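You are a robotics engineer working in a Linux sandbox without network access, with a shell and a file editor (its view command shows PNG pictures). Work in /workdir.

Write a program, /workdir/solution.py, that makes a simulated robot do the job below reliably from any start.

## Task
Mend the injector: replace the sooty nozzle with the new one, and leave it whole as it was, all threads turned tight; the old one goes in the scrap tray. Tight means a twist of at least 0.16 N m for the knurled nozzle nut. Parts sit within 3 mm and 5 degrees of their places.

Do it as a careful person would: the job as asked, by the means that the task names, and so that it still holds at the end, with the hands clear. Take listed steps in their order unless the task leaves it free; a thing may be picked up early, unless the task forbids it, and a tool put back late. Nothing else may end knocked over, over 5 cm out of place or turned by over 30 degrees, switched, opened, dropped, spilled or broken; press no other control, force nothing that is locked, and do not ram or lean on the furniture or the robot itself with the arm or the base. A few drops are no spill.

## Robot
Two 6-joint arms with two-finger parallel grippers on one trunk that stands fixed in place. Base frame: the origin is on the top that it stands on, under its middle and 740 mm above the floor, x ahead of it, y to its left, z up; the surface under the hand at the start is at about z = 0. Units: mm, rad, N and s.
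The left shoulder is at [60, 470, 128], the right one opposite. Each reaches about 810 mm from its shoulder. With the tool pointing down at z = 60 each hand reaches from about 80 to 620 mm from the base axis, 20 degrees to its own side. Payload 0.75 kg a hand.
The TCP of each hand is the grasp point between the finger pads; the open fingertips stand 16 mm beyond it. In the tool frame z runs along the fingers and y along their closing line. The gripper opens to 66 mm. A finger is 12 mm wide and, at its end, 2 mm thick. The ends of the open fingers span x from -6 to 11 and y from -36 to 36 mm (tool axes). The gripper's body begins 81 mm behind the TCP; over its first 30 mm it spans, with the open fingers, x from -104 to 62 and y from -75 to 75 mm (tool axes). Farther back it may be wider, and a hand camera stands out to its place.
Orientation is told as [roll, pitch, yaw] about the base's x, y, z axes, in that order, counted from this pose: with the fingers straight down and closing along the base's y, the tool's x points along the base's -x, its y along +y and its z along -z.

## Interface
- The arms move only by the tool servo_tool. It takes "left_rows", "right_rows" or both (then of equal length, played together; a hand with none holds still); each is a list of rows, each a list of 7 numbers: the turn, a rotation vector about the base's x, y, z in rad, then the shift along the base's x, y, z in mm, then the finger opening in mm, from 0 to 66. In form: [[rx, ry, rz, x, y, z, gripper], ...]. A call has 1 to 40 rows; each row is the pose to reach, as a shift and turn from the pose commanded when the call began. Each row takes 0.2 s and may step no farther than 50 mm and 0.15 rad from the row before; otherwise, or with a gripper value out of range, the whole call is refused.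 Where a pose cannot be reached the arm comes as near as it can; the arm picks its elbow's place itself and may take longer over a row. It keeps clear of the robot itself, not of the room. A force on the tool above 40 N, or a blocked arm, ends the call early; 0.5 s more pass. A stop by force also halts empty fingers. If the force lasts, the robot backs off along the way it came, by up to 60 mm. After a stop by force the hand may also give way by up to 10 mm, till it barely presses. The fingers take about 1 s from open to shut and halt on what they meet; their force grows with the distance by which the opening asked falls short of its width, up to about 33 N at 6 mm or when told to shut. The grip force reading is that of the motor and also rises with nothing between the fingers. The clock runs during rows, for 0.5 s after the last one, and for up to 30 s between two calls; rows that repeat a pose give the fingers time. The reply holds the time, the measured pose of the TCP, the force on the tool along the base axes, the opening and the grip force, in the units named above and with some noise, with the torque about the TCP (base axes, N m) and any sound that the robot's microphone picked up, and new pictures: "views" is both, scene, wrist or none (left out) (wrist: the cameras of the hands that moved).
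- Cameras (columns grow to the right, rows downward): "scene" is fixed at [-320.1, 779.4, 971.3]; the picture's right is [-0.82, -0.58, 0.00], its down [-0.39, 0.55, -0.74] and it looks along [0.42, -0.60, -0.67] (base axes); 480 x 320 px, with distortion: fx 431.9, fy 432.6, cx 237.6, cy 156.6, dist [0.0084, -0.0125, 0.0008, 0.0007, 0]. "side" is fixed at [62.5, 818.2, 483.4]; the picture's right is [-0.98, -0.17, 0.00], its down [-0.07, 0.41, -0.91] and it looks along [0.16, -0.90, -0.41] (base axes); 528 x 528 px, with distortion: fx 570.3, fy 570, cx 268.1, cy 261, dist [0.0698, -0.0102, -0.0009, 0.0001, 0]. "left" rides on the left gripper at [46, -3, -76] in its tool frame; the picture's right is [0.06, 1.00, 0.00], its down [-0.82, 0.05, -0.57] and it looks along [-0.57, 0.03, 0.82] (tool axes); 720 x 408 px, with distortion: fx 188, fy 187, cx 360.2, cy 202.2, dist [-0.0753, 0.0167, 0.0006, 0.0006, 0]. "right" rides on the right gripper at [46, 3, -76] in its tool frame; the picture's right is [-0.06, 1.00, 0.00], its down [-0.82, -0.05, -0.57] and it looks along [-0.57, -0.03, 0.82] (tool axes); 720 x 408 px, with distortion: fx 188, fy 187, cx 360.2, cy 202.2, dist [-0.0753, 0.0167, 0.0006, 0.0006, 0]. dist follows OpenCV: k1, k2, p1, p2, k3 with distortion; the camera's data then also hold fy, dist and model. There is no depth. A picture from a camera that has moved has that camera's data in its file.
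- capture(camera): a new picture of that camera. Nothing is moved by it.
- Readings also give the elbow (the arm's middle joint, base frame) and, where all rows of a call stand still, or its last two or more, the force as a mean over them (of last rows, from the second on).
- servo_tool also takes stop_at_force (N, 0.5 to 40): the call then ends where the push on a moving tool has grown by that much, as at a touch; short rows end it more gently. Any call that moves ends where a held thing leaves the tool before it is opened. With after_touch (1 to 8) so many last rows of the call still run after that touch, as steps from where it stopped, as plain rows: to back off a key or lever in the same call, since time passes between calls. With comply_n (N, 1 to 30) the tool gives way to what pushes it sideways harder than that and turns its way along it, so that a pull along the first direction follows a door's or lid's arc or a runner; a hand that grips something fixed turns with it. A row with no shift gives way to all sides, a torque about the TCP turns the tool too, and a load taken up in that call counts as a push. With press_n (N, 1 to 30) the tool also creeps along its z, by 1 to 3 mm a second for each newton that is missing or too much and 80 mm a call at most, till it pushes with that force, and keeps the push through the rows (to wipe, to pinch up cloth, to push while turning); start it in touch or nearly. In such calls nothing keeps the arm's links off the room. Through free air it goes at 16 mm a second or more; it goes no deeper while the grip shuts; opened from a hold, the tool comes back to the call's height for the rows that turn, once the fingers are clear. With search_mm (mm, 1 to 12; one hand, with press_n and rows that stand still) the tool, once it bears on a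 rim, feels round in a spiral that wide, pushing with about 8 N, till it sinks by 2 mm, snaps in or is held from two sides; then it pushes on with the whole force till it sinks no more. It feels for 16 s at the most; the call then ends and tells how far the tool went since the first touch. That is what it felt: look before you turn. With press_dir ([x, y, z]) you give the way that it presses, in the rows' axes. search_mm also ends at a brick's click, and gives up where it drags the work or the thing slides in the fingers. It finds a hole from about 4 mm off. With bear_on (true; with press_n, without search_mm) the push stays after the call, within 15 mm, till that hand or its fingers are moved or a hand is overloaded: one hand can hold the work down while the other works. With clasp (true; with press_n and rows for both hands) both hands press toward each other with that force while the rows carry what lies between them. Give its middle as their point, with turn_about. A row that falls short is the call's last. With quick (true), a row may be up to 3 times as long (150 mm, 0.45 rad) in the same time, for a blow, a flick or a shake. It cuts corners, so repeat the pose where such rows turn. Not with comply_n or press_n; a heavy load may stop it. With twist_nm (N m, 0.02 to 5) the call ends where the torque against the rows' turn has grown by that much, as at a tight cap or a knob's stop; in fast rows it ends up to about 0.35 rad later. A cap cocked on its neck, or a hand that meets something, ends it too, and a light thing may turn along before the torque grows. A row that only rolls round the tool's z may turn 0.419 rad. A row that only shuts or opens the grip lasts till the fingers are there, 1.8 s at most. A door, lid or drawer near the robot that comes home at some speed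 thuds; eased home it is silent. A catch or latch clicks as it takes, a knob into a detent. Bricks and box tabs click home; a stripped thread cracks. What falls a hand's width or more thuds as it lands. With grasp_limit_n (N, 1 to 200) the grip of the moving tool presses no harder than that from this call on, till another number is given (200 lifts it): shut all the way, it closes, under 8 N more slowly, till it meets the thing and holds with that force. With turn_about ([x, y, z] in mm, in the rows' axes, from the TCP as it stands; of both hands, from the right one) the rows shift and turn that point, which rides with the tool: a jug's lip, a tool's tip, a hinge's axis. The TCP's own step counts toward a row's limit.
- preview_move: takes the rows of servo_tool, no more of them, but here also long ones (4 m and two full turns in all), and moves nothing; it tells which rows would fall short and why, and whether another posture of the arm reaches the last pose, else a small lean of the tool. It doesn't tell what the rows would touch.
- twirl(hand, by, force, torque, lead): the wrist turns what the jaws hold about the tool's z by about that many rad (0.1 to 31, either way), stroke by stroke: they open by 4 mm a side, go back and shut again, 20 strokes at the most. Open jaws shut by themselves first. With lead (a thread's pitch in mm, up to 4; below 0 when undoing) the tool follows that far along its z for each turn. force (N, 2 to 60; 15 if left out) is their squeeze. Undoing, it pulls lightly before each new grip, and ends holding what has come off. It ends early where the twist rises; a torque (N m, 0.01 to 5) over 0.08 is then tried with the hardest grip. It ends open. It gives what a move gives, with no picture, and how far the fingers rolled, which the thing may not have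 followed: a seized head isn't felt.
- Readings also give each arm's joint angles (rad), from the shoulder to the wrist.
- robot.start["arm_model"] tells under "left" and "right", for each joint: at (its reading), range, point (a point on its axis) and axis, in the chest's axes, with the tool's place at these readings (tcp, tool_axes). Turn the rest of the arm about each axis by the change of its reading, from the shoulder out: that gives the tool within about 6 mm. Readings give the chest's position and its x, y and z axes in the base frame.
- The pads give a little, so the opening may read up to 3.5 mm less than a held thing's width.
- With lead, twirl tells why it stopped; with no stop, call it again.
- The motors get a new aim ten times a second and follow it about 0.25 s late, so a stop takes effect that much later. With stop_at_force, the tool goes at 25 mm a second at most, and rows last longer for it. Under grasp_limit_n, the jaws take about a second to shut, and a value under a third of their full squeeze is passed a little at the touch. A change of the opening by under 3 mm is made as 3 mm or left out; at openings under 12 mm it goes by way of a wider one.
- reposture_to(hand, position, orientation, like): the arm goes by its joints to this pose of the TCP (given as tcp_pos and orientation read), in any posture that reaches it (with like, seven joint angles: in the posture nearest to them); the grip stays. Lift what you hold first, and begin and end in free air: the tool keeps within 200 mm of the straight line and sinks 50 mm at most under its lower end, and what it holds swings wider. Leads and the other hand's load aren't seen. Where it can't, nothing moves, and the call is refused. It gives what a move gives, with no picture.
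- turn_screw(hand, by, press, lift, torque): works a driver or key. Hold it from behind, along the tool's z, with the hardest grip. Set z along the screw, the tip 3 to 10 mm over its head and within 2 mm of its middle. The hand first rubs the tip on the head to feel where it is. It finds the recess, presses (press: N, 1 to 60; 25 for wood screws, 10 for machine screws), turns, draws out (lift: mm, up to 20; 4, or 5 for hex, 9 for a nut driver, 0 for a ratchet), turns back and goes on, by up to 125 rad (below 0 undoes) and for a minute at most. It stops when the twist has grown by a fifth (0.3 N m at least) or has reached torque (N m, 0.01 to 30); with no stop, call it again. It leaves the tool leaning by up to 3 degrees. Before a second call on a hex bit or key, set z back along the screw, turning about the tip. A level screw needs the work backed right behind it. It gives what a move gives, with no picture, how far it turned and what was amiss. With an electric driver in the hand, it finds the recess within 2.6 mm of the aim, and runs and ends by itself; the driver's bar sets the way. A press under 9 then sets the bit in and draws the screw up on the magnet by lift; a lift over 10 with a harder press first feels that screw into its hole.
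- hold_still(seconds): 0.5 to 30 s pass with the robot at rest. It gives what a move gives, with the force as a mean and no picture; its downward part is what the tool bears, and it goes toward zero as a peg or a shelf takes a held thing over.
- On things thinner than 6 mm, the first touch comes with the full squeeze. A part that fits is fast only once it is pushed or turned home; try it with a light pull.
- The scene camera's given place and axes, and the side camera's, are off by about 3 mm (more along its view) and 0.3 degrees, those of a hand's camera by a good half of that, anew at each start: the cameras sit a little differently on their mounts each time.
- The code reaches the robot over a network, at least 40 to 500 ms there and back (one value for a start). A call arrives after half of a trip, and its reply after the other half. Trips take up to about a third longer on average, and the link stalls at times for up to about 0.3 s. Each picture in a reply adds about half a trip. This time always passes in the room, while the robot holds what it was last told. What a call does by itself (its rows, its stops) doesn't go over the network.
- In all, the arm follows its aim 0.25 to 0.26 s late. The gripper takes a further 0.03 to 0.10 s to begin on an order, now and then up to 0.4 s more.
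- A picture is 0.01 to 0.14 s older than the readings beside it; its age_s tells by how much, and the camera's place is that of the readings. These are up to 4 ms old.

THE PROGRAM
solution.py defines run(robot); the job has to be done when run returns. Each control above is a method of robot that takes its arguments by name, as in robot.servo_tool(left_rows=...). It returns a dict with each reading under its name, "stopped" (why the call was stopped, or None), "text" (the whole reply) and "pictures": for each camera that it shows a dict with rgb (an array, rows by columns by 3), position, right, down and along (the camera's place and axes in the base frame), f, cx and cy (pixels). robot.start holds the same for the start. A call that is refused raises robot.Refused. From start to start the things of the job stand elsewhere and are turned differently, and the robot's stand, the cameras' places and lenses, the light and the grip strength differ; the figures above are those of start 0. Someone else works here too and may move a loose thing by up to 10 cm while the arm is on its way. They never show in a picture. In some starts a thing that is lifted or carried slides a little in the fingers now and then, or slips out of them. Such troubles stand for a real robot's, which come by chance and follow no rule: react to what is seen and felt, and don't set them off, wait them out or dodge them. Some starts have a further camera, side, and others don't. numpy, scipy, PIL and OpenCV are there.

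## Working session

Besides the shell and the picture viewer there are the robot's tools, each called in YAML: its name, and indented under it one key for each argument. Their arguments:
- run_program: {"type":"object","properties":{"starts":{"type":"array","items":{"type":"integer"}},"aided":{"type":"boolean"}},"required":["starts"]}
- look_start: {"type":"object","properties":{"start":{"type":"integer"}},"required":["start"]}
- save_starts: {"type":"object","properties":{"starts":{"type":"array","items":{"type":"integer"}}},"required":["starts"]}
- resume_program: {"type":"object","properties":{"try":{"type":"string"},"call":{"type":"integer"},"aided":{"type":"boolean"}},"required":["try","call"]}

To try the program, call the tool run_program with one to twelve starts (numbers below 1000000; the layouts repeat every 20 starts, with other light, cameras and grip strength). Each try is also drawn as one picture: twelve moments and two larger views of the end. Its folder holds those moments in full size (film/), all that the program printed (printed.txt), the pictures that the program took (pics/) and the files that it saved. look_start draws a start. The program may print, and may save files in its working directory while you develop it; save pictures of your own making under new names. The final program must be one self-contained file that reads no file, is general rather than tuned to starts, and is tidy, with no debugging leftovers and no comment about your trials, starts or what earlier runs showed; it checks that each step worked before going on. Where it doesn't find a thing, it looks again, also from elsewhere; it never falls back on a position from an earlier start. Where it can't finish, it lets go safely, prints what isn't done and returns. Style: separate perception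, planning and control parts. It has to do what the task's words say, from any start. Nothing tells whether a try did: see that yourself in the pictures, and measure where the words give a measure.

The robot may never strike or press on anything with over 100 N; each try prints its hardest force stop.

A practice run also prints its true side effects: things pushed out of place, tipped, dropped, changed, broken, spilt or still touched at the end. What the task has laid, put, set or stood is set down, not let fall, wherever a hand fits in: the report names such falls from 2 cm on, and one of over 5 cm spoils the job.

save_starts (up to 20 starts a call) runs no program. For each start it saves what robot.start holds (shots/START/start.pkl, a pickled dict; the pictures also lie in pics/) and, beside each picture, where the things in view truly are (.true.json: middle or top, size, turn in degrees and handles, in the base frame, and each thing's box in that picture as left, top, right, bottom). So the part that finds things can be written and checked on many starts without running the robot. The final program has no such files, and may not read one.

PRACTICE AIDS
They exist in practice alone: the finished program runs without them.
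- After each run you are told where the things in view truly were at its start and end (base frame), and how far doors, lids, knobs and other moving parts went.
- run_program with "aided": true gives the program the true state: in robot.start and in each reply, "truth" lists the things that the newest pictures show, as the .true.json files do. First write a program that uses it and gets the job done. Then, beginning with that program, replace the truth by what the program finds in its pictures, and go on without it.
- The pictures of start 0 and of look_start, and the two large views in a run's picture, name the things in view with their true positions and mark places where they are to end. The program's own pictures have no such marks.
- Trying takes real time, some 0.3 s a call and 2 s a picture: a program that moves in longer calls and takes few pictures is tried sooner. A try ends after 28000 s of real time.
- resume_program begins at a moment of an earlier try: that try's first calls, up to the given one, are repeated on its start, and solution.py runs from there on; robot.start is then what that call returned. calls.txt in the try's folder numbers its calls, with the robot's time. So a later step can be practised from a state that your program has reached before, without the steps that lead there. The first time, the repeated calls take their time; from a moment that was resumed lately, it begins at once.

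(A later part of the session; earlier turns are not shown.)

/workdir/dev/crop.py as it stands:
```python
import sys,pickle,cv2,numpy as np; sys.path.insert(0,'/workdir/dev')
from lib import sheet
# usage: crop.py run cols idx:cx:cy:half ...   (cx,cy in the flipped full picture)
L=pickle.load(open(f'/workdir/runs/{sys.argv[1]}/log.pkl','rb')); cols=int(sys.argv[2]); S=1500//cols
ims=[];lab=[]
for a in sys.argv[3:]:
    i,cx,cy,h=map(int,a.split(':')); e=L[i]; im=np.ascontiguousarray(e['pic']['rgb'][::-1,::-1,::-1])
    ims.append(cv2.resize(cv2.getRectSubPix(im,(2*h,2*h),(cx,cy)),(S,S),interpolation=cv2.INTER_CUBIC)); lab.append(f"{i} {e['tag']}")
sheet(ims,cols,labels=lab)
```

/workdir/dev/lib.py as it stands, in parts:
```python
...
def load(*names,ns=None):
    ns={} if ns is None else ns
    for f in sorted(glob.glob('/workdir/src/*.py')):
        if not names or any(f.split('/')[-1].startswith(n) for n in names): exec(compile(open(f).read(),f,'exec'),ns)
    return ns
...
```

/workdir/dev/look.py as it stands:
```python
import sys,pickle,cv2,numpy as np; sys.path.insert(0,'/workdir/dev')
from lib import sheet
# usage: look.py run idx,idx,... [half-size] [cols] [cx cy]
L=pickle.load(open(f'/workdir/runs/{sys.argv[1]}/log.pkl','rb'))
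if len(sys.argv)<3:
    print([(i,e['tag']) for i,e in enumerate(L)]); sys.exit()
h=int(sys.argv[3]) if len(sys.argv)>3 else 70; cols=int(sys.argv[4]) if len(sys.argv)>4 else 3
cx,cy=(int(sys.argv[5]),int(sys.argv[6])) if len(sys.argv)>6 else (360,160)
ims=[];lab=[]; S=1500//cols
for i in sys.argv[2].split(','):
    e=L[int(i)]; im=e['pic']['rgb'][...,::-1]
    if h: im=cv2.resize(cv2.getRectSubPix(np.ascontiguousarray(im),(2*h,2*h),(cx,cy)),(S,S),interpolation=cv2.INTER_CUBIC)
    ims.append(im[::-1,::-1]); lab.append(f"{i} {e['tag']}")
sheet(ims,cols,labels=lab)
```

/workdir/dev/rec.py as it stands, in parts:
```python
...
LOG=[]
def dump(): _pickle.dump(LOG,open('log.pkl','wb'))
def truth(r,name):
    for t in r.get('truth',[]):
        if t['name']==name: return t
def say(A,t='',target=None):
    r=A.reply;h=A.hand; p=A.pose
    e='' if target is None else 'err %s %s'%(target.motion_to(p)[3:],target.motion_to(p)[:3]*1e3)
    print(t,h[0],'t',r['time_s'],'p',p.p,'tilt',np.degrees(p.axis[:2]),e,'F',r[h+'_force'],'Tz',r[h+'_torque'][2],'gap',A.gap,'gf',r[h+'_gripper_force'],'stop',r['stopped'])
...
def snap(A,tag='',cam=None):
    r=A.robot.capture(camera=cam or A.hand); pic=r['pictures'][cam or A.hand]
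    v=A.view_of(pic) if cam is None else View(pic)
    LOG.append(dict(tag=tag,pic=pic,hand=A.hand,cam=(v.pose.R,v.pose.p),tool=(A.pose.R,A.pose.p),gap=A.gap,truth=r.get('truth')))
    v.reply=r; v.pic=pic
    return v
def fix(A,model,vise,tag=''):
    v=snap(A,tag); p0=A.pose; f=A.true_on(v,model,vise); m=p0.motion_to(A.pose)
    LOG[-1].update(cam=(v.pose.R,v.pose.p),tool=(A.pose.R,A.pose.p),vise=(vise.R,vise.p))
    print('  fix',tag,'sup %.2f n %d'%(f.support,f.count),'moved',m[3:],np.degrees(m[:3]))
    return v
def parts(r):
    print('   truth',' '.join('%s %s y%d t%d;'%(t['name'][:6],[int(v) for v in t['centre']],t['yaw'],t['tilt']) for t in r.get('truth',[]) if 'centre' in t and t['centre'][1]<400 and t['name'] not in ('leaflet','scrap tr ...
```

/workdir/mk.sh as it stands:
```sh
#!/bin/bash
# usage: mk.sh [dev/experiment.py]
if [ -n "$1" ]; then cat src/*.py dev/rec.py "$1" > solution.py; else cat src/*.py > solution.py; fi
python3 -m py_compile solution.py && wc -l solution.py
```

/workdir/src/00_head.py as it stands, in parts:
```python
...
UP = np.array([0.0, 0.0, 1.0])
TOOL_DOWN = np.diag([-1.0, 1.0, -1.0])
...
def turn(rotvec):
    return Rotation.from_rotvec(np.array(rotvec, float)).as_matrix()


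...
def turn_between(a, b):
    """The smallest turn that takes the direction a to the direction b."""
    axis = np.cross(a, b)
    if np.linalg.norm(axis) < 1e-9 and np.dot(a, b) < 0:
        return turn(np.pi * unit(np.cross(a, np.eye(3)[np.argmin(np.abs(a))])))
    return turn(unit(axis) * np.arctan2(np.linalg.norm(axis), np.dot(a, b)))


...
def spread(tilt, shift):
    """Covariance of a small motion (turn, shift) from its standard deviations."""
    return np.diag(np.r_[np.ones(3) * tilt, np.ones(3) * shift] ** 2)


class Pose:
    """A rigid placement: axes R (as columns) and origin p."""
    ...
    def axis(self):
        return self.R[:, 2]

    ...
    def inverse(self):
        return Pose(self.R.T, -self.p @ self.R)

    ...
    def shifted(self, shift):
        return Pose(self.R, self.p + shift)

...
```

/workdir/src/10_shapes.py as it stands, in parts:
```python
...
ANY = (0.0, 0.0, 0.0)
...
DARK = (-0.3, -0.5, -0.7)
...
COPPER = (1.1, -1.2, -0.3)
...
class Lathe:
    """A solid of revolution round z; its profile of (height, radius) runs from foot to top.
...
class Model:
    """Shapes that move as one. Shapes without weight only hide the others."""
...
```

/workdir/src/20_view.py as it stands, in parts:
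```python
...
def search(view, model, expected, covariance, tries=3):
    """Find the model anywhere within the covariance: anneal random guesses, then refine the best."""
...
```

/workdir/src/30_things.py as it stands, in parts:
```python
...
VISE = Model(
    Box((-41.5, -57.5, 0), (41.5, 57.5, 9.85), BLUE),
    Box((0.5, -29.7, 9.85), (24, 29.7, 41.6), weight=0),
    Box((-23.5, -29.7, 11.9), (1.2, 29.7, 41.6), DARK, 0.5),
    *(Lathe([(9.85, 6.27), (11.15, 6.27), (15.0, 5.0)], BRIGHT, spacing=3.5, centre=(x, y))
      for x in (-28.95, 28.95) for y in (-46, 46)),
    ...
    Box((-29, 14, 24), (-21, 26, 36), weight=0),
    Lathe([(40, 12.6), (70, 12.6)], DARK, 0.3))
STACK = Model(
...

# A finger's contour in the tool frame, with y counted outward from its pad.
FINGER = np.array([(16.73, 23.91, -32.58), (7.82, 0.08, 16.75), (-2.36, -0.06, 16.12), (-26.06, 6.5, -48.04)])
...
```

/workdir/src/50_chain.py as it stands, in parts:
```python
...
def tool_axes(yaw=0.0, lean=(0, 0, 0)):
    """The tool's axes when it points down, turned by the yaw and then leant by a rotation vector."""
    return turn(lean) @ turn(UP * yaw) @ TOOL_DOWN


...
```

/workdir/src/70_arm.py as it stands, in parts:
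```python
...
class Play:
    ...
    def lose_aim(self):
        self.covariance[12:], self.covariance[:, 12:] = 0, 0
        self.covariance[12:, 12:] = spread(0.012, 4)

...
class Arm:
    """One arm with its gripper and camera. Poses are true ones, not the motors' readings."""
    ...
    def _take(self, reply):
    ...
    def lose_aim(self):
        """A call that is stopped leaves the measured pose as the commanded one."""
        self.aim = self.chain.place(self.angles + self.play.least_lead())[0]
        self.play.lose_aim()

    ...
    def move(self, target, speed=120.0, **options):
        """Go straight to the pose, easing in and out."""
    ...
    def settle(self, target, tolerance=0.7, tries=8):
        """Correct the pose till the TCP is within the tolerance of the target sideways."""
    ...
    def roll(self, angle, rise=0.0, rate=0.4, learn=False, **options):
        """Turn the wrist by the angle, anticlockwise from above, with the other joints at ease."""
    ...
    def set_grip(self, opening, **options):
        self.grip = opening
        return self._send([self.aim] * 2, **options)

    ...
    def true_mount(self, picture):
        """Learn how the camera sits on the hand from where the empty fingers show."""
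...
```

View /workdir/v/a.png

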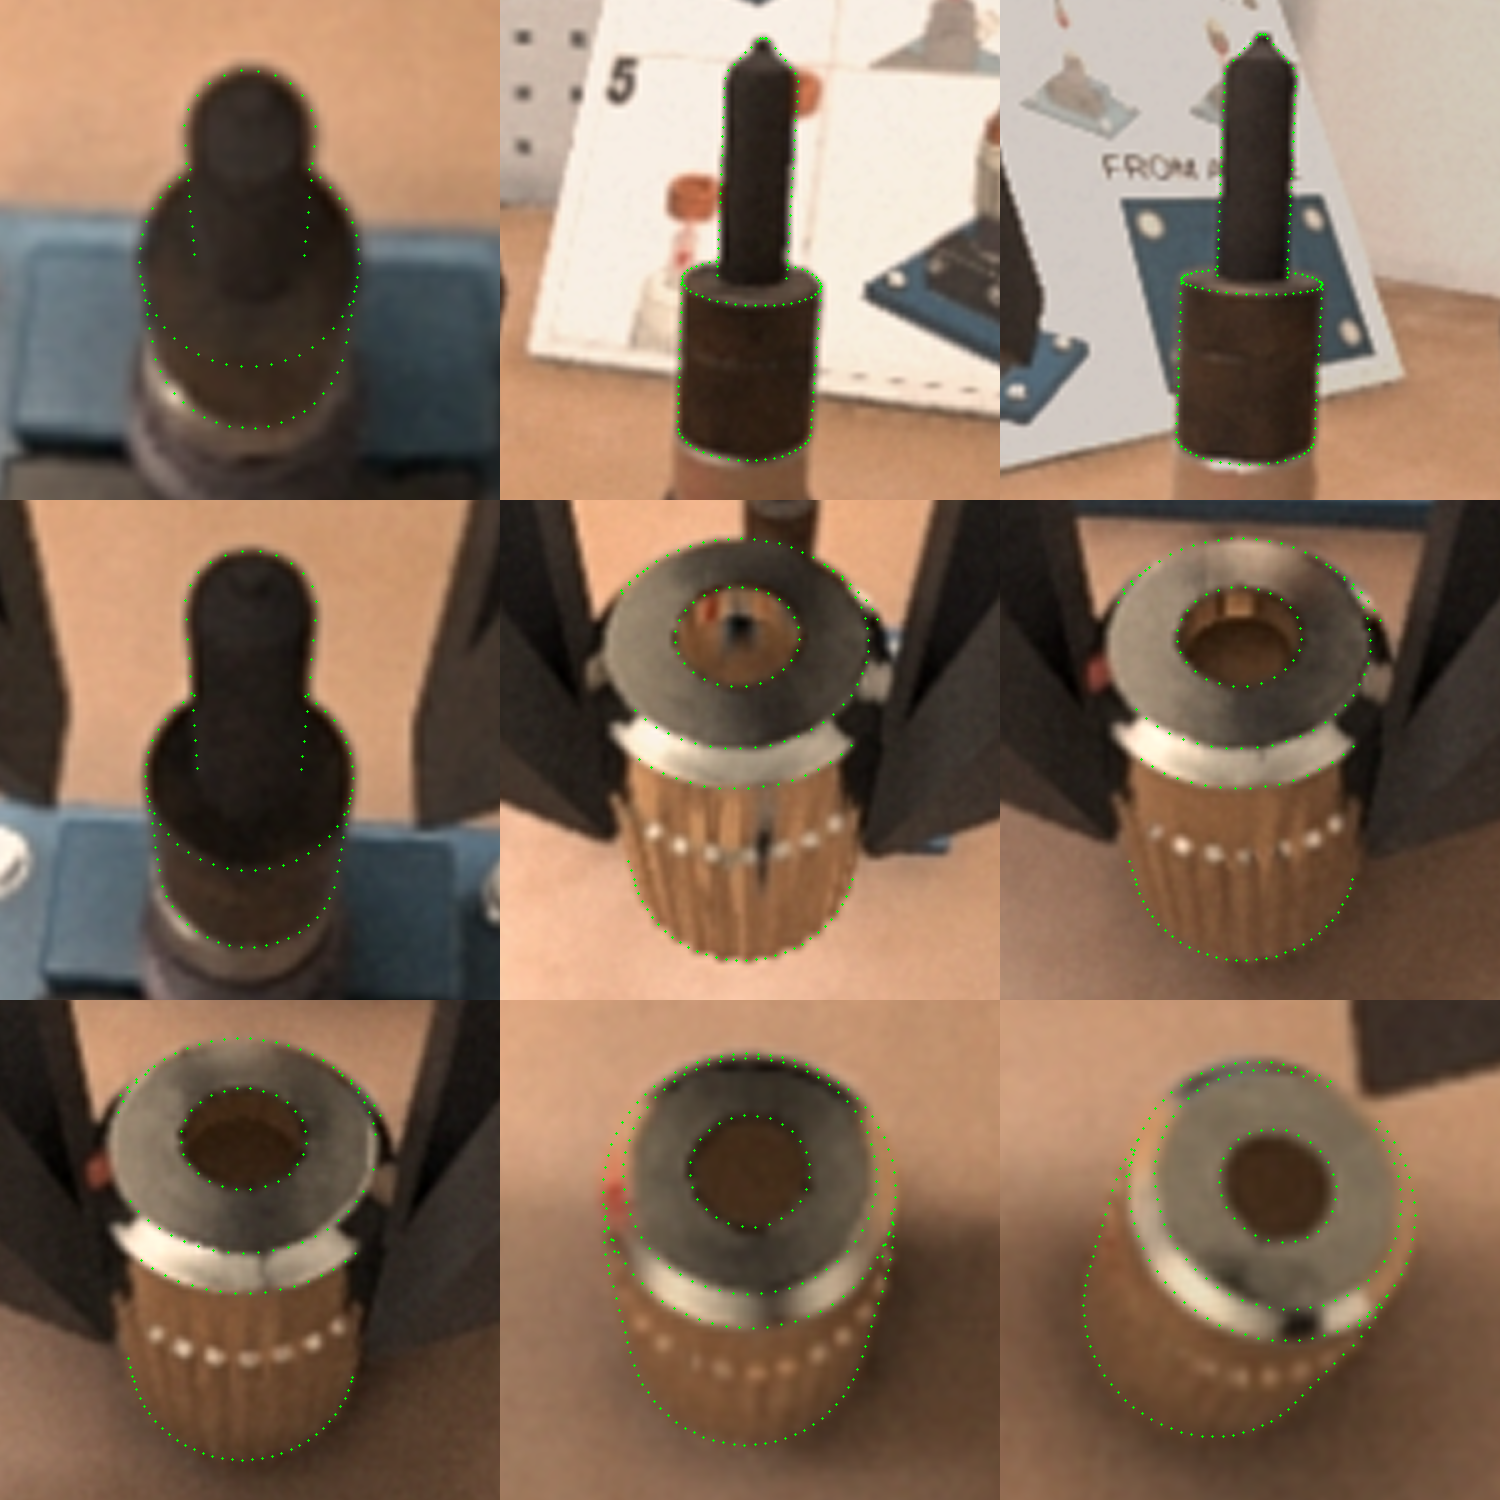

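```bash
cd /workdir
tail -5 runs/010_start0/calls.txt; ls runs/010_start0 runs/010_start0/pics | head -20; grep -n "turned\|pulled\|gripped" runs/010_start0/printed.txt | cut -c1-200 | head -30; python3 - <<'EOF'
import pickle
s=pickle.load(open('/workdir/shots/0/start.pkl','rb')); print(s.keys()); print(s['pictures']['left'].keys())
EOF
```

```text
180 265.6 s servo_tool
181 268.1 s servo_tool
182 268.2 s capture
183 270.3 s servo_tool
184 274.8 s servo_tool
runs/010_start0:
calls.txt
film
film.png
log.pkl
pics
printed.txt
solution.py

runs/010_start0/pics:
000_left.json
000_left.png
000_right.json
000_right.png
000_scene.json
000_scene.png
000_side.json
000_side.png
004_left.json
004_left.png
5:gripped l t 13.6 p [276.8   50.03 138.44] tilt [-0.13  0.09]  F [-0.7, 0.7, 5.7] Tz 0.07 gap 20.0 gf 18.5 stop None
21:gripped l t 54.1 p [275.14  50.01 106.84] tilt [ 0.35 -0.23]  F [5.1, -10.8, 0.3] Tz -0.01 gap 27.8 gf 33.4 stop None
22:turned 2.29 l t 57.6 p [274.78  50.14 107.68] tilt [ 0.5  -0.31]  F [1.4, -2.8, -0.7] Tz -0.09 gap 27.8 gf 33.3 stop None
24:pulled l t 59.0 p [274.88  50.24 108.19] tilt [ 0.47 -0.24]  F [5.1, -10.8, -13.1] Tz -0.04 gap 27.8 gf 33.2 stop None
29:gripped l t 66.9 p [274.74  50.48 107.73] tilt [ 0.14 -0.37]  F [-1.0, -1.2, 0.0] Tz -0.01 gap 28.1 gf 33.1 stop None
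30:turned 2.29 l t 70.4 p [275.2   50.93 108.59] tilt [ 0.42 -0.35]  F [-2.3, 4.6, -1.9] Tz -0.05 gap 28.1 gf 33.0 stop None
32:pulled l t 71.7 p [275.11  50.94 108.9 ] tilt [ 0.47 -0.24]  F [-2.9, 4.6, -18.1] Tz 0.01 gap 28.1 gf 32.9 stop None
37:gripped l t 87.1 p [275.54  50.05 107.23] tilt [-0.06 -0.05]  F [1.2, -1.1, 1.4] Tz -0.03 gap 28.1 gf 32.8 stop None
38:turned 2.29 l t 90.6 p [275.1   50.13 108.44] tilt [ 0.18 -0.09]  F [5.0, -8.8, 1.0] Tz -0.04 gap 28.1 gf 32.4 stop None
40:pulled l t 91.9 p [275.    50.54 109.56] tilt [0.11 0.06]  F [-3.9, 7.1, -23.9] Tz -0.04 gap 28.1 gf 32.5 stop None
45:gripped l t 100.8 p [274.97  50.06 109.39] tilt [-0.06  0.12]  F [-0.9, 1.5, 0.6] Tz -0.03 gap 28.1 gf 32.2 stop None
46:turned 2.30 l t 104.3 p [275.13  50.42 110.33] tilt [ 0.23 -0.02]  F [-0.9, 2.5, -0.5] Tz -0.09 gap 28.1 gf 33.0 stop None
48:pulled l t 105.6 p [275.03  50.33 110.94] tilt [0.22 0.11]  F [-2.1, 5.4, -17.8] Tz -0.02 gap 28.1 gf 32.9 stop None
53:gripped l t 119.9 p [275.82  49.71 111.62] tilt [ 0.46 -0.01]  F [2.9, -4.4, 0.9] Tz -0.02 gap 27.8 gf 32.8 stop None
54:turned 2.30 l t 123.6 p [275.02  49.57 112.86] tilt [ 0.61 -0.09]  F [0.5, -1.4, -3.0] Tz -0.05 gap 27.8 gf 33.0 stop None
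56:pulled l t 125.0 p [274.92  49.58 112.96] tilt [ 0.61 -0.09]  F [0.0, 0.5, -18.7] Tz -0.09 gap 27.8 gf 33.0 stop None
61:gripped l t 141.7 p [273.84  50.48 111.81] tilt [-0.13  0.14]  F [-1.6, 1.6, 4.7] Tz 0.0 gap 28.1 gf 32.7 stop None
62:turned 2.30 l t 145.1 p [275.12  51.44 112.5 ] tilt [0.27 0.24]  F [2.0, -4.1, -0.1] Tz -0.03 gap 28.1 gf 33.5 stop None
64:pulled l t 146.5 p [274.81  52.27 116.03] tilt [0.17 0.46]  F [2.3, -0.4, -7.6] Tz -0.03 gap 28.1 gf 33.2 stop None
86:gripped l t 218.6 p [276.66  50.58 134.11] tilt [ 0.21 -0.23]  F [7.8, -14.0, 0.9] Tz -0.02 gap 8.4 gf 20.1 stop None
dict_keys(['stopped', 'text', 'time_s', 'left_tcp_pos', 'left_orientation', 'left_force', 'left_torque', 'left_finger_gap', 'left_gripper_force', 'left_joint angles', 'left_elbow', 'right_tcp_pos', 'right_orientation', 'right_force', 'right_torque', 'right_finger_gap', 'right_gripper_force', 'right_joint angles', 'right_elbow', 'chest position', 'chest axes', 'pictures', 'arm_model'])
dict_keys(['position', 'right', 'down', 'along', 'f', 'cx', 'cy', 'fy', 'dist', 'model', 'age_s', 'rgb'])
```

```bash
cd /workdir && python3 - <<'EOF'
p='src/30_things.py'; s=open(p).read()
old=s[s.index('    Lathe([(40, 12.6)'):s.index("# A finger's contour")]
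new='''    Lathe([(41.6, 12.8), (68.6, 12.8), (70, 10.7)], DARK, 0.3))
STACK = Model(
    Lathe([(73.5, 14.22), (107, 14.22), (119, 13), (121, 11)], ANY, 0.3),
    Lathe([(120.9, 10.44), (132.5, 10.44), (133, 9.94)], COPPER, 1.5),
    Lathe([(133, 4.86), (142.6, 4.86), (147.6, 0.73)], DARK, 1.5, 1.5))
THREAD = Model(Lathe([(70, 10.7), (82, 10.7), (84, 9.4)], DARK, 0.3))

# The parts' frames lie in the middle of their feet.
SPACER = Model(Lathe([(0, 9.4), (9.8, 9.4)], ANY, 1.0, 2.0, creases=(0, 1)),
               Lathe([(9.8, 2.3), (16.2, 2.3), (16.8, 1.5)], ANY, 0.5, 1.2, creases=(0,)))
NOZZLE_PROFILE = [(0, 9.25), (21.6, 9.25), (21.61, 4.6), (48.8, 4.6), (53.5, 0.5)]
OLD_NOZZLE = Model(Lathe(NOZZLE_PROFILE, DARK, 1.0, 1.5))
NEW_NOZZLE = Model(Lathe(NOZZLE_PROFILE, ANY, 1.0, 1.5, creases=(1,)))
NUT = Model(Lathe([(0, 13.5), (1.2, 14.4), (34, 14.4), (35, 13.5), (45.1, 13.5), (48, 11.44), (48.001, 5.45)],
                  ANY, 1.0, 2.0, creases=(4, 5, 6)))
SLEEVE = Model(Lathe([(0, 10.44), (11.5, 10.44), (12, 9.94), (12.001, 5.8)], ANY, 1.0, 1.5, creases=(2, 3)))

'''
open(p,'w').write(s.replace(old,new))
EOF
cat > dev/e7.py <<'EOF'
def run(robot):
    try: go(robot)
    finally: dump()
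class Px:
    def __init__(s,r,start): s.r=r; s.start=start; s.Refused=r.Refused
    def __getattr__(s,k): return getattr(s.r,k)
def go(robot):
    print(list(robot.start))
    s0=_pickle.load(open('/workdir/shots/0/start.pkl','rb'))
    A=Arm(Px(robot,s0),'left'); A.true_mount(s0['pictures']['left']); A._take(robot.start); A.lose_aim()
    c=np.array([275.,50,0]); vise=Pose(None,c); V=VISE+THREAD
    at=lambda z,p=c,R=TOOL_DOWN:Pose(R,(p[0],p[1],z))
    def to(t,speed=100,tag='',tol=0.7):
        A.move(t,speed); t0=A.reply['time_s']; A.settle(t,tol); say(A,tag+' n=%d'%round((A.reply['time_s']-t0)/1.05),t)
    def locate(model,pose,sd,tag):
        v=snap(A,tag); f=search(v,model,pose,spread(0.012,sd)); LOG[-1]['fit']=(f.pose.R,f.pose.p)
        print('  loc',tag,'sup %.2f n %d'%(f.support,f.count),f.pose.p,np.degrees(f.pose.axis[:2])); return f.pose
    def held(model,rel,tag):
        v=snap(A,tag); f=search(v,model,A.pose@rel,spread(0.02,[1,1,1.5])); LOG[-1]['fit']=(f.pose.R,f.pose.p); r=A.pose.inverse()@f.pose
        print('  held',tag,'sup %.2f n %d'%(f.support,f.count),r.p,np.degrees(r.axis[:2]),'world',f.pose.p); parts(v.reply); return r
    def take(model,p,h,opening,force,tag):
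        pose=Pose(None,[*p[:2],0]); A.grip=66
        A.move(at(185,A.pose.p)); A.move(at(185,p)); A.move(at(h+70,p)); pose=locate(model,pose,[4,4,1],tag)
        A.move(at(h+25,pose.p+[2,0,0])); pose=locate(model,Pose(None,pose.p),[2,2,1.5],tag); A.grip=opening
        to(at(h+pose.p[2],pose.p+[2,0,0]),40,tag); pose=locate(model,Pose(None,pose.p),[1,1,1.5],tag)
        to(at(h+pose.p[2],pose.p+[2,0,0]),40,tag)
        A.set_grip(0,grasp_limit_n=force); say(A,'gripped'); rel=A.pose.inverse()@Pose(None,pose.p); print(rel.p)
        rel=held(model,rel,tag+' gripped'); A.move(at(h+30,pose.p),50); return held(model,rel,tag+' up')
    def goal(rel,z):
        t=Pose(None,[*c[:2],z]); R=turn_between(A.pose.R@rel.axis,UP)@A.pose.R
        return Pose(R,t.p-R@rel.p)
    A.move(at(200,c+[-10,10,0])); fix(A,V,vise); A.move(at(170)); v=fix(A,V,vise); A.true_mount(v.pic); A.move(at(140)); fix(A,V,vise)
    new=np.array(truth(s0 if 'truth' in s0 else robot.start,'new nozzle')['centre'])
    rel=take(NEW_NOZZLE,new,41,36,20,'new')
    A.move(at(185,A.pose.p)); A.move(at(185)); fix(A,V,vise); rel=held(NEW_NOZZLE,rel,'over')
    to(goal(rel,106),40,'above pin'); fix(A,V,vise); rel=held(NEW_NOZZLE,rel,'above pin'); to(goal(rel,105),40,'above pin',0.5)
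    t=goal(rel,88)
    for k in range(8):
        A.move(Pose(t.R,[*t.p[:2],A.pose.p[2]-2.5]),learn=False); say(A,'sink'); print((A.pose@rel).p)
        if A.reply['left_force'][2]>14: break
    fix(A,V,vise); rel=held(NEW_NOZZLE,rel,'down')
    if (A.pose@rel).p[2]>97: return
    A.roll(0); A.set_grip(40); parts(snap(A,'let go').reply); A.move(at(185,A.pose.p),60); fix(A,V,vise); locate(NEW_NOZZLE,vise.shifted(UP*94),[1,1,1],'seated')
    rel=take(NUT,np.array([163.,48,0]),33,50,200,'nut')
    A.move(at(200,A.pose.p)); A.move(at(200)); fix(A,V,vise); rel=held(NUT,rel,'over')
    to(goal(rel,154),40,'above tip'); fix(A,V,vise); rel=held(NUT,rel,'above tip'); to(goal(rel,150),40,'above tip')
    for z in (135,120,105,92):
        A.move(goal(rel,z),25); say(A,'nut'); print((A.pose@rel).p); fix(A,V,vise)
    t=goal(rel,70)
    for k in range(10):
        A.move(Pose(t.R,[*t.p[:2],A.pose.p[2]-2.5]),learn=False); say(A,'sink'); print((A.pose@rel).p)
        if A.reply['left_force'][2]>14: break
    fix(A,V,vise); rel=held(NUT,rel,'down')
EOF
./mk.sh dev/e7.py; grep -n "new noz" runs/010_start0/printed.txt | tail -1 | cut -c1-300
```

```text
928 solution.py
```

resume_program:
  try: "010_start0"
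  call: 182
  aided: true

```text
start 0: the program crashed; ended at 279 s after 7 calls; force stops 0; side effects: none; picture: runs/011_start0/film.png
truly, at the start (base frame, mm): new nozzle middle [330.0, -35.0, 27.0], turned -24.0 degrees; copper sealing sleeve middle [275.0, 50.0, 127.0], turned -90.0 degrees; knurled nozzle nut middle [275.0, 50.0, 97.0], turned -90.0 degrees; sooty nozzle middle [275.0, 50.0, 121.0], turned -90.0 degrees; scrap top [203.0, 234.0, 4.0], turned -89.0 degrees; scrap tray middle [203.0, 234.0, 13.0], turned -89.0 degrees; leaflet middle [566.0, -75.0, 133.0], turned -100.0 degrees; pump vane middle [290.0, 593.0, 16.0], turned -90.0 degrees; drive gear middle [370.0, 614.0, 29.0], turned -90.0 degrees
truly, at the end (base frame, mm): nozzle spacer middle [275.0, 50.0, 90.0], turned -90.0 degrees; new nozzle middle [330.0, -35.0, 27.0], turned -24.0 degrees; copper sealing sleeve middle [162.0, 108.0, 6.0], turned -91.0 degrees; knurled nozzle nut middle [163.0, 48.0, 24.0], turned -21.0 degrees; sooty nozzle middle [200.0, 232.0, 31.0], turned -91.0 degrees; scrap top [203.0, 234.0, 4.0], turned -89.0 degrees; scrap tray middle [203.0, 234.0, 13.0], turned -89.0 degrees; leaflet middle [566.0, -75.0, 133.0], turned -100.0 degrees
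['stopped', 'text', 'time_s', 'left_tcp_pos', 'left_orientation', 'left_force', 'left_torque', 'left_finger_gap', 'left_gripper_force', 'left_joint angles', 'left_elbow', 'right_tcp_pos', 'right_orientation', 'right_force', 'right_torque', 'right_finger_gap', 'right_gripper_force', 'right_joint angles', 'right_elbow', 'chest position', 'chest axes', 'taken', 'truth', 'pictures', 'arm_model']
  fix  sup 0.88 n 219 moved [0.5  6.24 2.16] [ 1.86 -0.34 -0.43]
  fix  sup 0.87 n 213 moved [1.04 0.04 0.25] [-0.04  0.02 -0.12]
  fix  sup 0.84 n 217 moved [0.38 0.11 0.07] [-0.01  0.02  0.08]
Traceback (most recent call last):
  File "solution.py", line 877, in run
    try: go(robot)
         ~~^^^^^^^
  File "solution.py", line 909, in go
    rel=take(NEW_NOZZLE,new,41,36,20,'new')
  File "solution.py", line 898, in take
    A.move(at(185,A.pose.p)); A.move(at(185,p)); A.move(at(h+70,p)); pose=locate(model,pose,[4,4,1],tag)
                              ~~~~~~^^^^^^^^^^^
  File "solution.py", line 764, in move
    raise Trouble(f"the {self.hand} hand cannot reach {np.round(target.p)}")
<run_path>.Trouble: the left hand cannot reach [330. -35. 185.]
```

```bash
cd /workdir && cat > dev/lay.py <<'EOF'
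import json,glob,numpy as np
def truths(n):
    T={}
    for f in glob.glob(f'/workdir/shots/{n}/pics/*.true.json'):
        d=json.load(open(f)); 
        for t in (d if isinstance(d,list) else d.get('things',d.get('truth'))): T[t['name']]=t
    return T
if __name__=='__main__':
  print(truths(0)['leaflet'],truths(0)['scrap tray'])
  for n in range(20):
    T=truths(n); c=np.array(T['sooty nozzle']['centre'][:2]); p=np.array(T['new nozzle']['centre'][:2]); t=np.array(T['scrap tray']['centre'][:2]); l=T.get('leaflet')
    h=lambda q:'%d/%d'%(np.hypot(q[0]-60,q[1]-470),np.hypot(q[0]-60,q[1]+470))
    s=''
    if l:
        a=np.radians(l['yaw']+90); nrm=np.array([np.cos(a),np.sin(a)]); lc=np.array(l['centre'][:2]); f=lambda q:'%d,%d'%((lc-q)@nrm,(lc-q)@[-nrm[1],nrm[0]])
        s='leaf %s %d  d inj %s noz %s'%(lc,l['yaw'],f(c),f(p))
    print(n,'inj',c,h(c),'noz',p,h(p),'d',int(np.linalg.norm(p-c)),'tray',t,int(T['scrap tray']['yaw']),h(t),'d',int(np.linalg.norm(t-c)),s)
EOF
python3 dev/lay.py
```

```text
{'name': 'leaflet', 'centre': [566.0, -75.0, 133.0], 'size': [420.0, 193.0, 265.0], 'yaw': -100.0, 'tilt': 0, 'foot_top_z': [0.0, 265.0], 'box': [-97, 161, 299, 376]} {'name': 'scrap tray', 'centre': [203.0, 234.0, 13.0], 'size': [130.0, 100.0, 25.0], 'yaw': -89.0, 'tilt': 0, 'foot_top_z': [0.0, 25.0], 'box': [274, -21, 373, 72]}
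0 inj [275.  50.] 471/562 noz [330. -35.] 572/511 d 101 tray [203. 234.] -89 275/718 d 197 leaf [566. -75.] -100  d inj 308,-72 noz 239,1
1 inj [275.  50.] 471/562 noz [194.   6.] 482/494 d 92 tray [250. 230.] -76 306/725 d 181 leaf [552. -55.] -81  d inj 257,-147 noz 344,-116
2 inj [175. -50.] 532/435 noz [318. -87.] 613/461 d 147 tray [202. 125.] -51 373/611 d 177 leaf [484. -45.] -94  d inj 307,26 noz 162,53
3 inj [225. -50.] 545/451 noz [132. -80.] 554/396 d 97 tray [164. 110.] -110 374/589 d 171 leaf [467. -71.] -70  d inj 220,-102 noz 317,-106
4 inj [225. -50.] 545/451 noz [ 138. -193.] 667/287 d 167 tray [137. 132.] -125 346/606 d 202 leaf [433. -92.] -80  d inj 197,-77 noz 308,48Traceback (most recent call last):
  File "/workdir/dev/lay.py", line 11, in <module>
    T=truths(n); c=np.array(T['sooty nozzle']['centre'][:2]); p=np.array(T['new nozzle']['centre'][:2]); t=np.array(T['scrap tray']['centre'][:2]); l=T.get('leaflet')
                                                                                                                    ~^^^^^^^^^^^^^^
KeyError: 'scrap tray'
```

```bash
cd /workdir && sed -i "s/t=np.array(T\['scrap tray'\]\['centre'\]\[:2\]); l=/T.setdefault('scrap tray',dict(centre=T.get('scrap',{}).get('top',[0,0]),yaw=0)); t=np.array(T['scrap tray']['centre'][:2]); l=/" dev/lay.py && python3 dev/lay.py | tail -n +7; cat show.py; cat shots/5/pics/000_scene.true.json | head -c 1500; ls shots/5/pics
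```

```text
5 inj [ 225. -100.] 593/405 noz [ 127. -104.] 577/372 d 98 tray [157. 115.] 0 368/592 d 225 leaf [529. 700.] -90  d inj 304,800 noz 402,804
6 inj [225.   0.] 498/498 noz [ 342. -105.] 640/461 d 157 tray [111. 202.] -110 272/673 d 231 leaf [552. -85.] -75  d inj 293,-166 noz 208,-35
7 inj [ 275. -100.] 609/427 noz [171. -62.] 543/422 d 110 tray [276. 109.] -103 420/617 d 209 leaf [579. 700.] -90  d inj 304,800 noz 408,762
8 inj [175.  50.] 435/532 noz [105. -75.] 546/397 d 143 tray [ 41. 152.] -104 318/622 d 168 leaf [434.  13.] -103  d inj 260,22 noz 300,159
9 inj [275.   0.] 516/516 noz [366.   3.] 558/563 d 91 tray [298. 221.] -62 344/730 d 222 leaf [506. -38.] -91  d inj 231,-33 noz 140,-38
10 inj [275. -50.] 562/471 noz [ 214. -132.] 621/371 d 102 tray [145.  88.] -123 391/564 d 189 leaf [578. 750.] -90  d inj 303,800 noz 364,882
11 inj [225. -50.] 545/451 noz [ 176. -174.] 654/317 d 133 tray [253. 110.] -115 408/611 d 162 leaf [ 524. -161.] -81  d inj 277,-156 noz 345,-41
12 inj [225. -50.] 545/451 noz [ 275. -280.] 780/286 d 235 tray [155.  80.] -66 401/558 d 147 leaf [528. 750.] -90  d inj 303,800 noz 253,1030
13 inj [225.   0.] 498/498 noz [ 122. -178.] 650/298 d 205 tray [152. 194.] -89 290/670 d 207 leaf [544.  17.] -98  d inj 313,61 noz 390,251
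14 inj [175.  50.] 435/532 noz [ 171. -118.] 598/369 d 168 tray [147. 225.] -66 259/700 d 177 leaf [465.  37.] -107  d inj 281,72 noz 235,234
15 inj [275.   0.] 516/516 noz [353.  42.] 518/589 d 88 tray [244. 166.] -121 355/662 d 168 leaf [540. -92.] -74  d inj 229,-161 noz 142,-180
16 inj [275. -50.] 562/471 noz [359. -47.] 597/518 d 84 tray [172.  56.] -59 428/537 d 147 leaf [530.  52.] -95  d inj 245,123 noz 161,113
17 inj [275.  50.] 471/562 noz [218. 105.] 397/596 d 79 tray [268. 283.] -60 279/781 d 233 
18 inj [225.  50.] 451/545 noz [ 118. -174.] 646/301 d 248 tray [ 90. 183.] -60 288/653 d 189 leaf [472.  98.] -106  d inj 224,114 noz 265,359
19 inj [275.  50.] 471/562 noz [ 235. -151.] 645/363 d 204 tray [275. 238.] -79 316/739 d 188 leaf [487. 156.] -81  d inj 225,71 noz 296,263
import json,glob,pickle
for s in range(20):
    th={}
    for f in glob.glob(f'shots/{s}/pics/*.true.json'):
        for t in json.load(open(f))['things']:
            th[t['name']]=t
    st=pickle.load(open(f'shots/{s}/start.pkl','rb'))
    print('==',s, st['left_tcp_pos'], st['right_tcp_pos'], st['chest position'], st['pictures']['scene']['position'], st['pictures']['side']['position'], st['arm_model']['left']['point'][1])
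    for n,t in sorted(th.items()):
        print('    ',n,t.get('centre',t.get('top')),t['size'],t['yaw'],t.get('foot_top_z'))
{"time_s": 0.0, "things": [{"name": "new nozzle", "centre": [127.0, -104.0, 27.0], "size": [19.0, 19.0, 54.0], "yaw": 177.0, "tilt": 0, "foot_top_z": [0.0, 54.0], "box": [242, 181, 249, 197]}, {"name": "copper sealing sleeve", "centre": [225.0, -100.0, 127.0], "size": [21.0, 21.0, 12.0], "yaw": -90.0, "tilt": 0, "foot_top_z": [121.0, 133.0], "box": [210, 143, 218, 152]}, {"name": "knurled nozzle nut", "centre": [225.0, -100.0, 97.0], "size": [29.0, 29.0, 48.0], "yaw": -90.0, "tilt": 0, "foot_top_z": [73.0, 121.0], "box": [209, 147, 220, 165]}, {"name": "sooty nozzle", "centre": [225.0, -100.0, 121.0], "size": [19.0, 19.0, 54.0], "yaw": -90.0, "tilt": 0, "foot_top_z": [94.0, 148.0]}, {"name": "scrap", "top": [157.0, 115.0, 4.0], "size": [124.0, 94.0], "yaw": -74.0}, {"name": "drive gear", "centre": [320.0, 464.0, 29.0], "size": [35.0, 35.0, 42.0], "yaw": -90.0, "tilt": 0, "foot_top_z": [8.0, 50.0], "box": [9, 308, 24, 320]}, {"name": "pump rotor", "centre": [320.0, 536.0, 26.0], "size": [42.0, 42.0, 39.0], "yaw": -90.0, "tilt": 0, "foot_top_z": [6.0, 45.0]}, {"name": "shaft rack", "centre": [320.0, 500.0, 13.0], "size": [132.0, 52.0, 26.0], "yaw": -90.0, "tilt": 0, "foot_top_z": [0.0, 26.0], "box": [9, 303, 31, 321]}, {"name": "pump vane", "centre": [240.0, 481.0, 16.0], "size": [12.0, 5.0, 19.0], "yaw": -90.0, "tilt": 0, "foot_top_z": [6.0, 25.0]}, {"name": "pump vane", "centre": [240.0, 443.0, 16.0], "size": [12.0, 5.0, 19.0], "yaw": -90.0, "tilt": 0, "foot_top_z": [6.0, 25.000_left.json
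000_left.png
000_left.true.json
000_right.json
000_right.png
000_right.true.json
000_scene.json
000_scene.png
000_scene.true.json
000_side.json
000_side.png
000_side.true.json
```

```bash
cd /workdir && python3 - <<'EOF'
p='dev/e7.py'; s=open(p).read()
a=s.index("    def take("); b=s.index("    def goal(")
s=s[:a]+'''    def take(model,p,h,opening,force,tag,R=TOOL_DOWN):
        pose=Pose(None,[*p[:2],0]); A.grip=66; o=R@[-2,0,0]; o[2]=0
        A.move(at(170,A.pose.p,A.pose.R)); A.move(at(170,p,R)); A.move(at(h+70,p,R)); pose=locate(model,pose,[4,4,1],tag)
        A.move(at(h+25,pose.p+o,R)); pose=locate(model,Pose(None,pose.p),[2,2,1.5],tag); A.grip=opening
        to(at(h+pose.p[2],pose.p+o,R),40,tag); pose=locate(model,Pose(None,pose.p),[1,1,1.5],tag)
        to(at(h+pose.p[2],pose.p+o,R),40,tag)
        A.set_grip(0,grasp_limit_n=force); say(A,'gripped'); rel=A.pose.inverse()@Pose(None,pose.p); print(rel.p)
        rel=held(model,rel,tag+' gripped'); A.move(at(h+30,pose.p,R),50); return held(model,rel,tag+' up')
'''+s[b:]
s=s.replace("36,20,'new')","36,20,'new',turn(UP*-1.05)@tool_axes(0,(0,-0.26,0)))").replace("A.move(at(185,A.pose.p)); A.move(at(185)); fix(A,V,vise); rel=held(NEW","A.move(at(165,A.pose.p,A.pose.R)); A.move(goal(rel,125)); fix(A,V,vise); rel=held(NEW").replace("A.move(at(185,A.pose.p),60); fix(A,V,vise); locate","A.move(at(185,A.pose.p,A.pose.R),60); fix(A,V,vise); locate").replace("    print(list(robot.start))\n","    print(robot.start['arm_model']['left']['range'])\n")
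open(p,'w').write(s)
EOF
./mk.sh dev/e7.py
```

```text
928 solution.py
```

resume_program:
  try: "010_start0"
  call: 182
  aided: true

```text
start 0: the program ran to its end; ended at 387 s after 102 calls; force stops 0; side effects: ij nut is still touched; picture: runs/012_start0/film.png
truly, at the start (base frame, mm): new nozzle middle [330.0, -35.0, 27.0], turned -24.0 degrees; copper sealing sleeve middle [275.0, 50.0, 127.0], turned -90.0 degrees; knurled nozzle nut middle [275.0, 50.0, 97.0], turned -90.0 degrees; sooty nozzle middle [275.0, 50.0, 121.0], turned -90.0 degrees; scrap top [203.0, 234.0, 4.0], turned -89.0 degrees; scrap tray middle [203.0, 234.0, 13.0], turned -89.0 degrees; leaflet middle [566.0, -75.0, 133.0], turned -100.0 degrees; pump vane middle [290.0, 593.0, 16.0], turned -90.0 degrees; drive gear middle [370.0, 614.0, 29.0], turned -90.0 degrees
truly, at the end (base frame, mm): nozzle spacer middle [275.0, 50.0, 90.0], turned -90.0 degrees; new nozzle middle [276.0, 50.0, 121.0], turned -23.0 degrees; copper sealing sleeve middle [162.0, 108.0, 6.0], turned -91.0 degrees; knurled nozzle nut middle [275.0, 50.0, 103.0], turned -20.0 degrees; sooty nozzle middle [200.0, 232.0, 31.0], turned -91.0 degrees; scrap top [203.0, 234.0, 4.0], turned -89.0 degrees; scrap tray middle [203.0, 234.0, 13.0], turned -89.0 degrees; leaflet middle [566.0, -75.0, 133.0], turned -100.0 degrees
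278.62  50.48 172.5 ] tilt [-0.22  0.04]  F [8.9, -15.9, 3.5] Tz 0.01 gap 28.1 gf 32.8 stop None
[276.83  50.47 135.87]
  fix  sup 0.83 n 213 moved [-0.13 -0.15  0.06] [ 0.01  0.01 -0.01]
nut l t 370.7 p [274.94  48.69 156.56] tilt [-0.75  0.04]  F [-0.2, -1.0, 4.6] Tz -0.04 gap 28.1 gf 33.5 stop None
[272.8   48.68 119.95]
  fix  sup 0.81 n 214 moved [ 0.05 -0.34  0.12] [-0.03 -0.05  0.01]
nut l t 373.0 p [277.84  50.12 141.29] tilt [-0.84  0.12]  F [1.4, -2.0, 4.3] Tz 0.02 gap 28.1 gf 32.9 stop None
[275.65  50.16 104.68]
  fix  sup 0.82 n 212 moved [ 0.14 -0.12  0.05] [ 0.05 -0.1   0.01]
nut l t 375.2 p [278.07  49.78 128.03] tilt [-0.76  0.16]  F [0.9, -1.2, 4.3] Tz 0.01 gap 28.1 gf 32.8 stop None
[275.92  49.84  91.42]
  fix  sup 0.80 n 204 moved [ 0.04 -0.08  0.15] [ 0.04 -0.04 -0.03]
sink l t 376.8 p [277.23  49.3  124.58] tilt [-0.38  0.32]  F [9.2, -16.4, 1.4] Tz -0.02 gap 28.1 gf 33.3 stop None
[275.34  49.47  87.96]
sink l t 377.8 p [277.23  48.71 123.75] tilt [-0.27  0.08]  F [4.3, -8.0, -1.7] Tz 0.02 gap 28.1 gf 32.5 stop None
[275.4   48.73  87.12]
sink l t 378.9 p [277.22  48.71 123.93] tilt [-0.27 -0.03]  F [3.6, -7.2, -2.2] Tz 0.01 gap 28.1 gf 33.3 stop None
[275.39  48.66  87.31]
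sink l t 380.0 p [277.5   49.51 122.02] tilt [-0.4  -0.04]  F [-0.5, 0.2, 2.9] Tz 0.02 gap 28.1 gf 33.0 stop None
[275.59  49.45  85.4 ]
sink l t 381.1 p [277.3   49.42 119.85] tilt [-0.51  0.18]  F [1.0, -1.3, 4.4] Tz -0.04 gap 28.1 gf 32.9 stop None
[275.33  49.49  83.23]
sink l t 382.1 p [277.1   50.02 118.44] tilt [-0.51  0.18]  F [0.8, -1.4, 5.9] Tz -0.06 gap 28.1 gf 33.0 stop None
[275.12  50.09  81.82]
sink l t 383.2 p [276.5   50.22 115.64] tilt [-0.63  0.29]  F [0.7, 0.9, 7.3] Tz -0.06 gap 28.1 gf 33.3 stop None
[274.44  50.35  79.03]
sink l t 384.3 p [276.5   50.22 115.64] tilt [-0.64  0.29]  F [1.1, -3.4, 12.3] Tz -0.05 gap 28.1 gf 33.2 stop None
[274.44  50.36  79.03]
sink l t 385.4 p [276.49  50.23 115.63] tilt [-0.64  0.17]  F [2.0, -2.2, 11.6] Tz -0.02 gap 28.1 gf 32.9 stop None
[274.43  50.29  79.01]
sink l t 386.4 p [276.48  50.33 115.61] tilt [-0.54  0.06]  F [1.3, -5.9, 15.0] Tz 0.03 gap 28.1 gf 32.9 stop None
[274.49  50.34  78.99]
  fix  sup 0.81 n 188 moved [-0.07 -0.27  0.03] [-0.02  0.   -0.01]
  held down sup 0.61 n 85 [ 1.54 -0.05 36.6 ] [1.14 0.09] world [274.53  50.04  79.05]
   truth nozzle [275, 50, 90] y-90 t0; new no [276, 50, 121] y-23 t0; copper [162, 108, 6] y-91 t0; knurle [275, 50, 103] y-20 t0; sooty  [200, 232, 31] y-91 t0;
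```

```bash
cd /workdir && grep -v "^   truth\|^  fix" runs/012_start0/printed.txt | head -48 | cut -c1-170; python3 dev/look.py 012_start0; tail -1 runs/012_start0/calls.txt
```

```text
[[-3.05433, 3.05433], [-1.81514, 1.22173], [0.0, 0.0], [0.03491, 3.10669], [-3.05433, 3.05433], [-1.8326, 2.19911], [-3.05433, 3.05433]]
  loc new sup 0.54 n 88 [329.53 -35.02   0.18] [-0.35  0.13]
  loc new sup 0.63 n 94 [329.31 -34.25   2.23] [-0.71 -0.09]
new n=2 l t 292.3 p [330.2  -36.26  43.9 ] tilt [  7.07 -12.63] err [-0.08 -0.33  0.67] [2.24 5.41 3.49] F [5.1, -11.8, -4.2] Tz 0.0 gap 36.0 gf 0.2 stop None
  loc new sup 0.64 n 100 [328.68 -33.75   1.96] [-0.92 -0.  ]
new n=4 l t 298.0 p [329.51 -35.48  42.79] tilt [  7.41 -12.74] err [-0.13 -0.06 -0.17] [ 0.9  -1.99 -2.04] F [7.5, -13.8, -1.8] Tz 0.05 gap 36.0 gf 0.0 stop None
gripped l t 300.1 p [328.68 -35.4   41.46] tilt [  7.26 -12.95]  F [4.1, -9.1, -0.7] Tz 0.01 gap 8.4 gf 19.3 stop None
[11.63  0.81 37.78]
  held new gripped sup 0.53 n 60 [11.54  0.19 37.97] [-14.67  -0.2 ] world [328.21 -34.17   1.79]
  held new up sup 0.48 n 58 [10.37  0.71 39.28] [-13.77  -0.22] world [328.04 -32.9   26.69]
  held over sup 0.60 n 56 [10.27  0.09 40.43] [-16.02  -0.16] world [276.62  50.26 129.94]
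above pin n=1 l t 311.0 p [274.35  51.41 147.27] tilt [  7.47 -14.02] err [ 0.04  0.14 -0.43] [-0.26  5.85  4.74] F [6.2, -14.3, 1.1] Tz -0.04 gap 8.4 gf 19.1 stop None
  held above pin sup 0.74 n 57 [10.1  -0.05 41.38] [-16.77   0.05] world [275.47  49.93 104.6 ]
above pin n=8 l t 321.4 p [274.37  52.3  148.34] tilt [  8.44 -14.5 ] err [0.58 0.16 0.81] [ 0.66 -1.22  1.68] F [6.2, -11.1, -2.4] Tz 0.01 gap 8.4 gf 19.4 stop None
sink l t 322.4 p [273.36  51.78 146.25] tilt [  8.23 -14.49]  F [0.2, 0.2, 3.7] Tz -0.05 gap 8.4 gf 19.1 stop None
[274.47  49.69 103.72]
sink l t 323.5 p [272.07  51.16 143.64] tilt [  8.34 -14.67]  F [2.6, -2.1, 5.0] Tz -0.02 gap 8.4 gf 19.3 stop None
[273.27  48.93 101.12]
sink l t 324.6 p [273.34  51.14 141.74] tilt [  8.44 -14.73]  F [0.4, -1.9, 3.7] Tz 0.06 gap 8.4 gf 18.9 stop None
[274.62  48.86  99.22]
sink l t 325.7 p [273.22  51.83 140.04] tilt [  8.44 -14.73]  F [0.3, -1.5, 4.6] Tz 0.05 gap 8.4 gf 19.2 stop None
[274.5   49.54  97.52]
sink l t 326.8 p [273.61  51.41 138.06] tilt [  8.44 -14.73]  F [-0.1, -2.1, 4.2] Tz 0.02 gap 8.4 gf 19.0 stop None
[274.88  49.13  95.54]
sink l t 327.9 p [273.3   51.7  136.66] tilt [  8.41 -14.68]  F [-0.1, -1.0, 3.9] Tz -0.01 gap 8.4 gf 19.2 stop None
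[274.55  49.46  94.14]
sink l t 328.9 p [273.98  51.49 135.76] tilt [  8.46 -14.77]  F [0.0, -1.6, 4.7] Tz 0.02 gap 8.4 gf 19.2 stop None
[275.27  49.18  93.24]
sink l t 330.0 p [273.97  51.88 134.97] tilt [  8.44 -14.66]  F [0.4, -0.5, 6.3] Tz 0.02 gap 8.4 gf 18.9 stop None
[275.2   49.63  92.45]
  held down sup 0.63 n 57 [ 9.78 -0.25 41.97] [-16.73   0.45] world [275.56  48.97  92.  ]
  loc seated sup 0.68 n 90 [273.94  51.03  93.72] [-0.4  -0.27]
  loc nut sup 0.63 n 131 [162.19  48.72  -0.48] [-0.27 -0.14]
  loc nut sup 0.65 n 133 [162.62  49.1   -1.13] [-0.24  0.09]
nut n=0 l t 348.4 p [164.21  49.33  32.41] tilt [-0.28 -0.01] err [-0.41  0.24  0.54] [-0.08  4.91  3.44] F [-0.4, -1.1, 5.4] Tz 0.05 gap 49.9 gf 0.1 stop None
  loc nut sup 0.69 n 131 [162.65  49.32  -1.38] [-0.38  0.42]
nut n=0 l t 349.8 p [164.11  49.63  31.61] tilt [-0.28 -0.01] err [-0.54  0.31 -0.01] [-0.08  4.92  3.42] F [0.2, -1.4, 4.9] Tz 0.03 gap 49.9 gf 0.1 stop None
gripped l t 351.3 p [164.31  49.63  31.11] tilt [-0.17 -0.06]  F [0.0, -2.9, 6.6] Tz -0.03 gap 28.1 gf 32.6 stop None
[ 1.57 -0.27 32.49]
  held nut gripped sup 0.66 n 80 [ 1.5  -0.17 32.64] [0.67 0.16] world [162.71  49.42  -1.53]
  held nut up sup 0.65 n 81 [ 1.74 -0.13 32.33] [0.6  0.33] world [161.56  49.48  29.02]
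  held over sup 0.73 n 83 [ 1.92 -0.15 36.26] [0.56 0.24] world [272.7   51.78 161.64]
above tip n=0 l t 361.1 p [277.28  50.2  189.21] tilt [-0.5   0.32] err [ 0.01  0.2  -1.03] [ 1.37 -1.04  1.77] F [-0.8, 0.2, 2.3] Tz 0.03 gap 28.1 gf 32.8 stop None
  held above tip sup 0.75 n 83 [ 1.65 -0.04 36.63] [0.59 0.19] world [275.41  50.34 152.72]
above tip n=3 l t 366.3 p [276.54  50.22 185.73] tilt [-0.73  0.34] err [-0.5   0.31 -0.88] [ 2.53  2.43 -0.03] F [4.5, -9.7, 0.6] Tz 0.05 gap 28.1 gf 32.7 stop None
nut l t 368.2 p [278.62  50.48 172.5 ] tilt [-0.22  0.04]  F [8.9, -15.9, 3.5] Tz 0.01 gap 28.1 gf 32.8 stop None
[276.83  50.47 135.87]
nut l t 370.7 p [274.94  48.69 156.56] tilt [-0.75  0.04]  F [-0.2, -1.0, 4.6] Tz -0.04 gap 28.1 gf 33.5 stop None
[(0, ''), (1, ''), (2, ''), (3, 'new'), (4, 'new'), (5, 'new'), (6, 'new gripped'), (7, 'new up'), (8, ''), (9, 'over'), (10, ''), (11, 'above pin'), (12, ''), (13, 'down'), (14, 'let go'), (15, ''), (16, 'seated'), (17, 'nut'), (18, 'nut'), (19, 'nut'), (20, 'nut gripped'), (21, 'nut up'), (22, ''), (23, 'over'), (24, ''), (25, 'above tip'), (26, ''), (27, ''), (28, ''), (29, ''), (30, ''), (31, 'down')]
284 387.0 s capture
```

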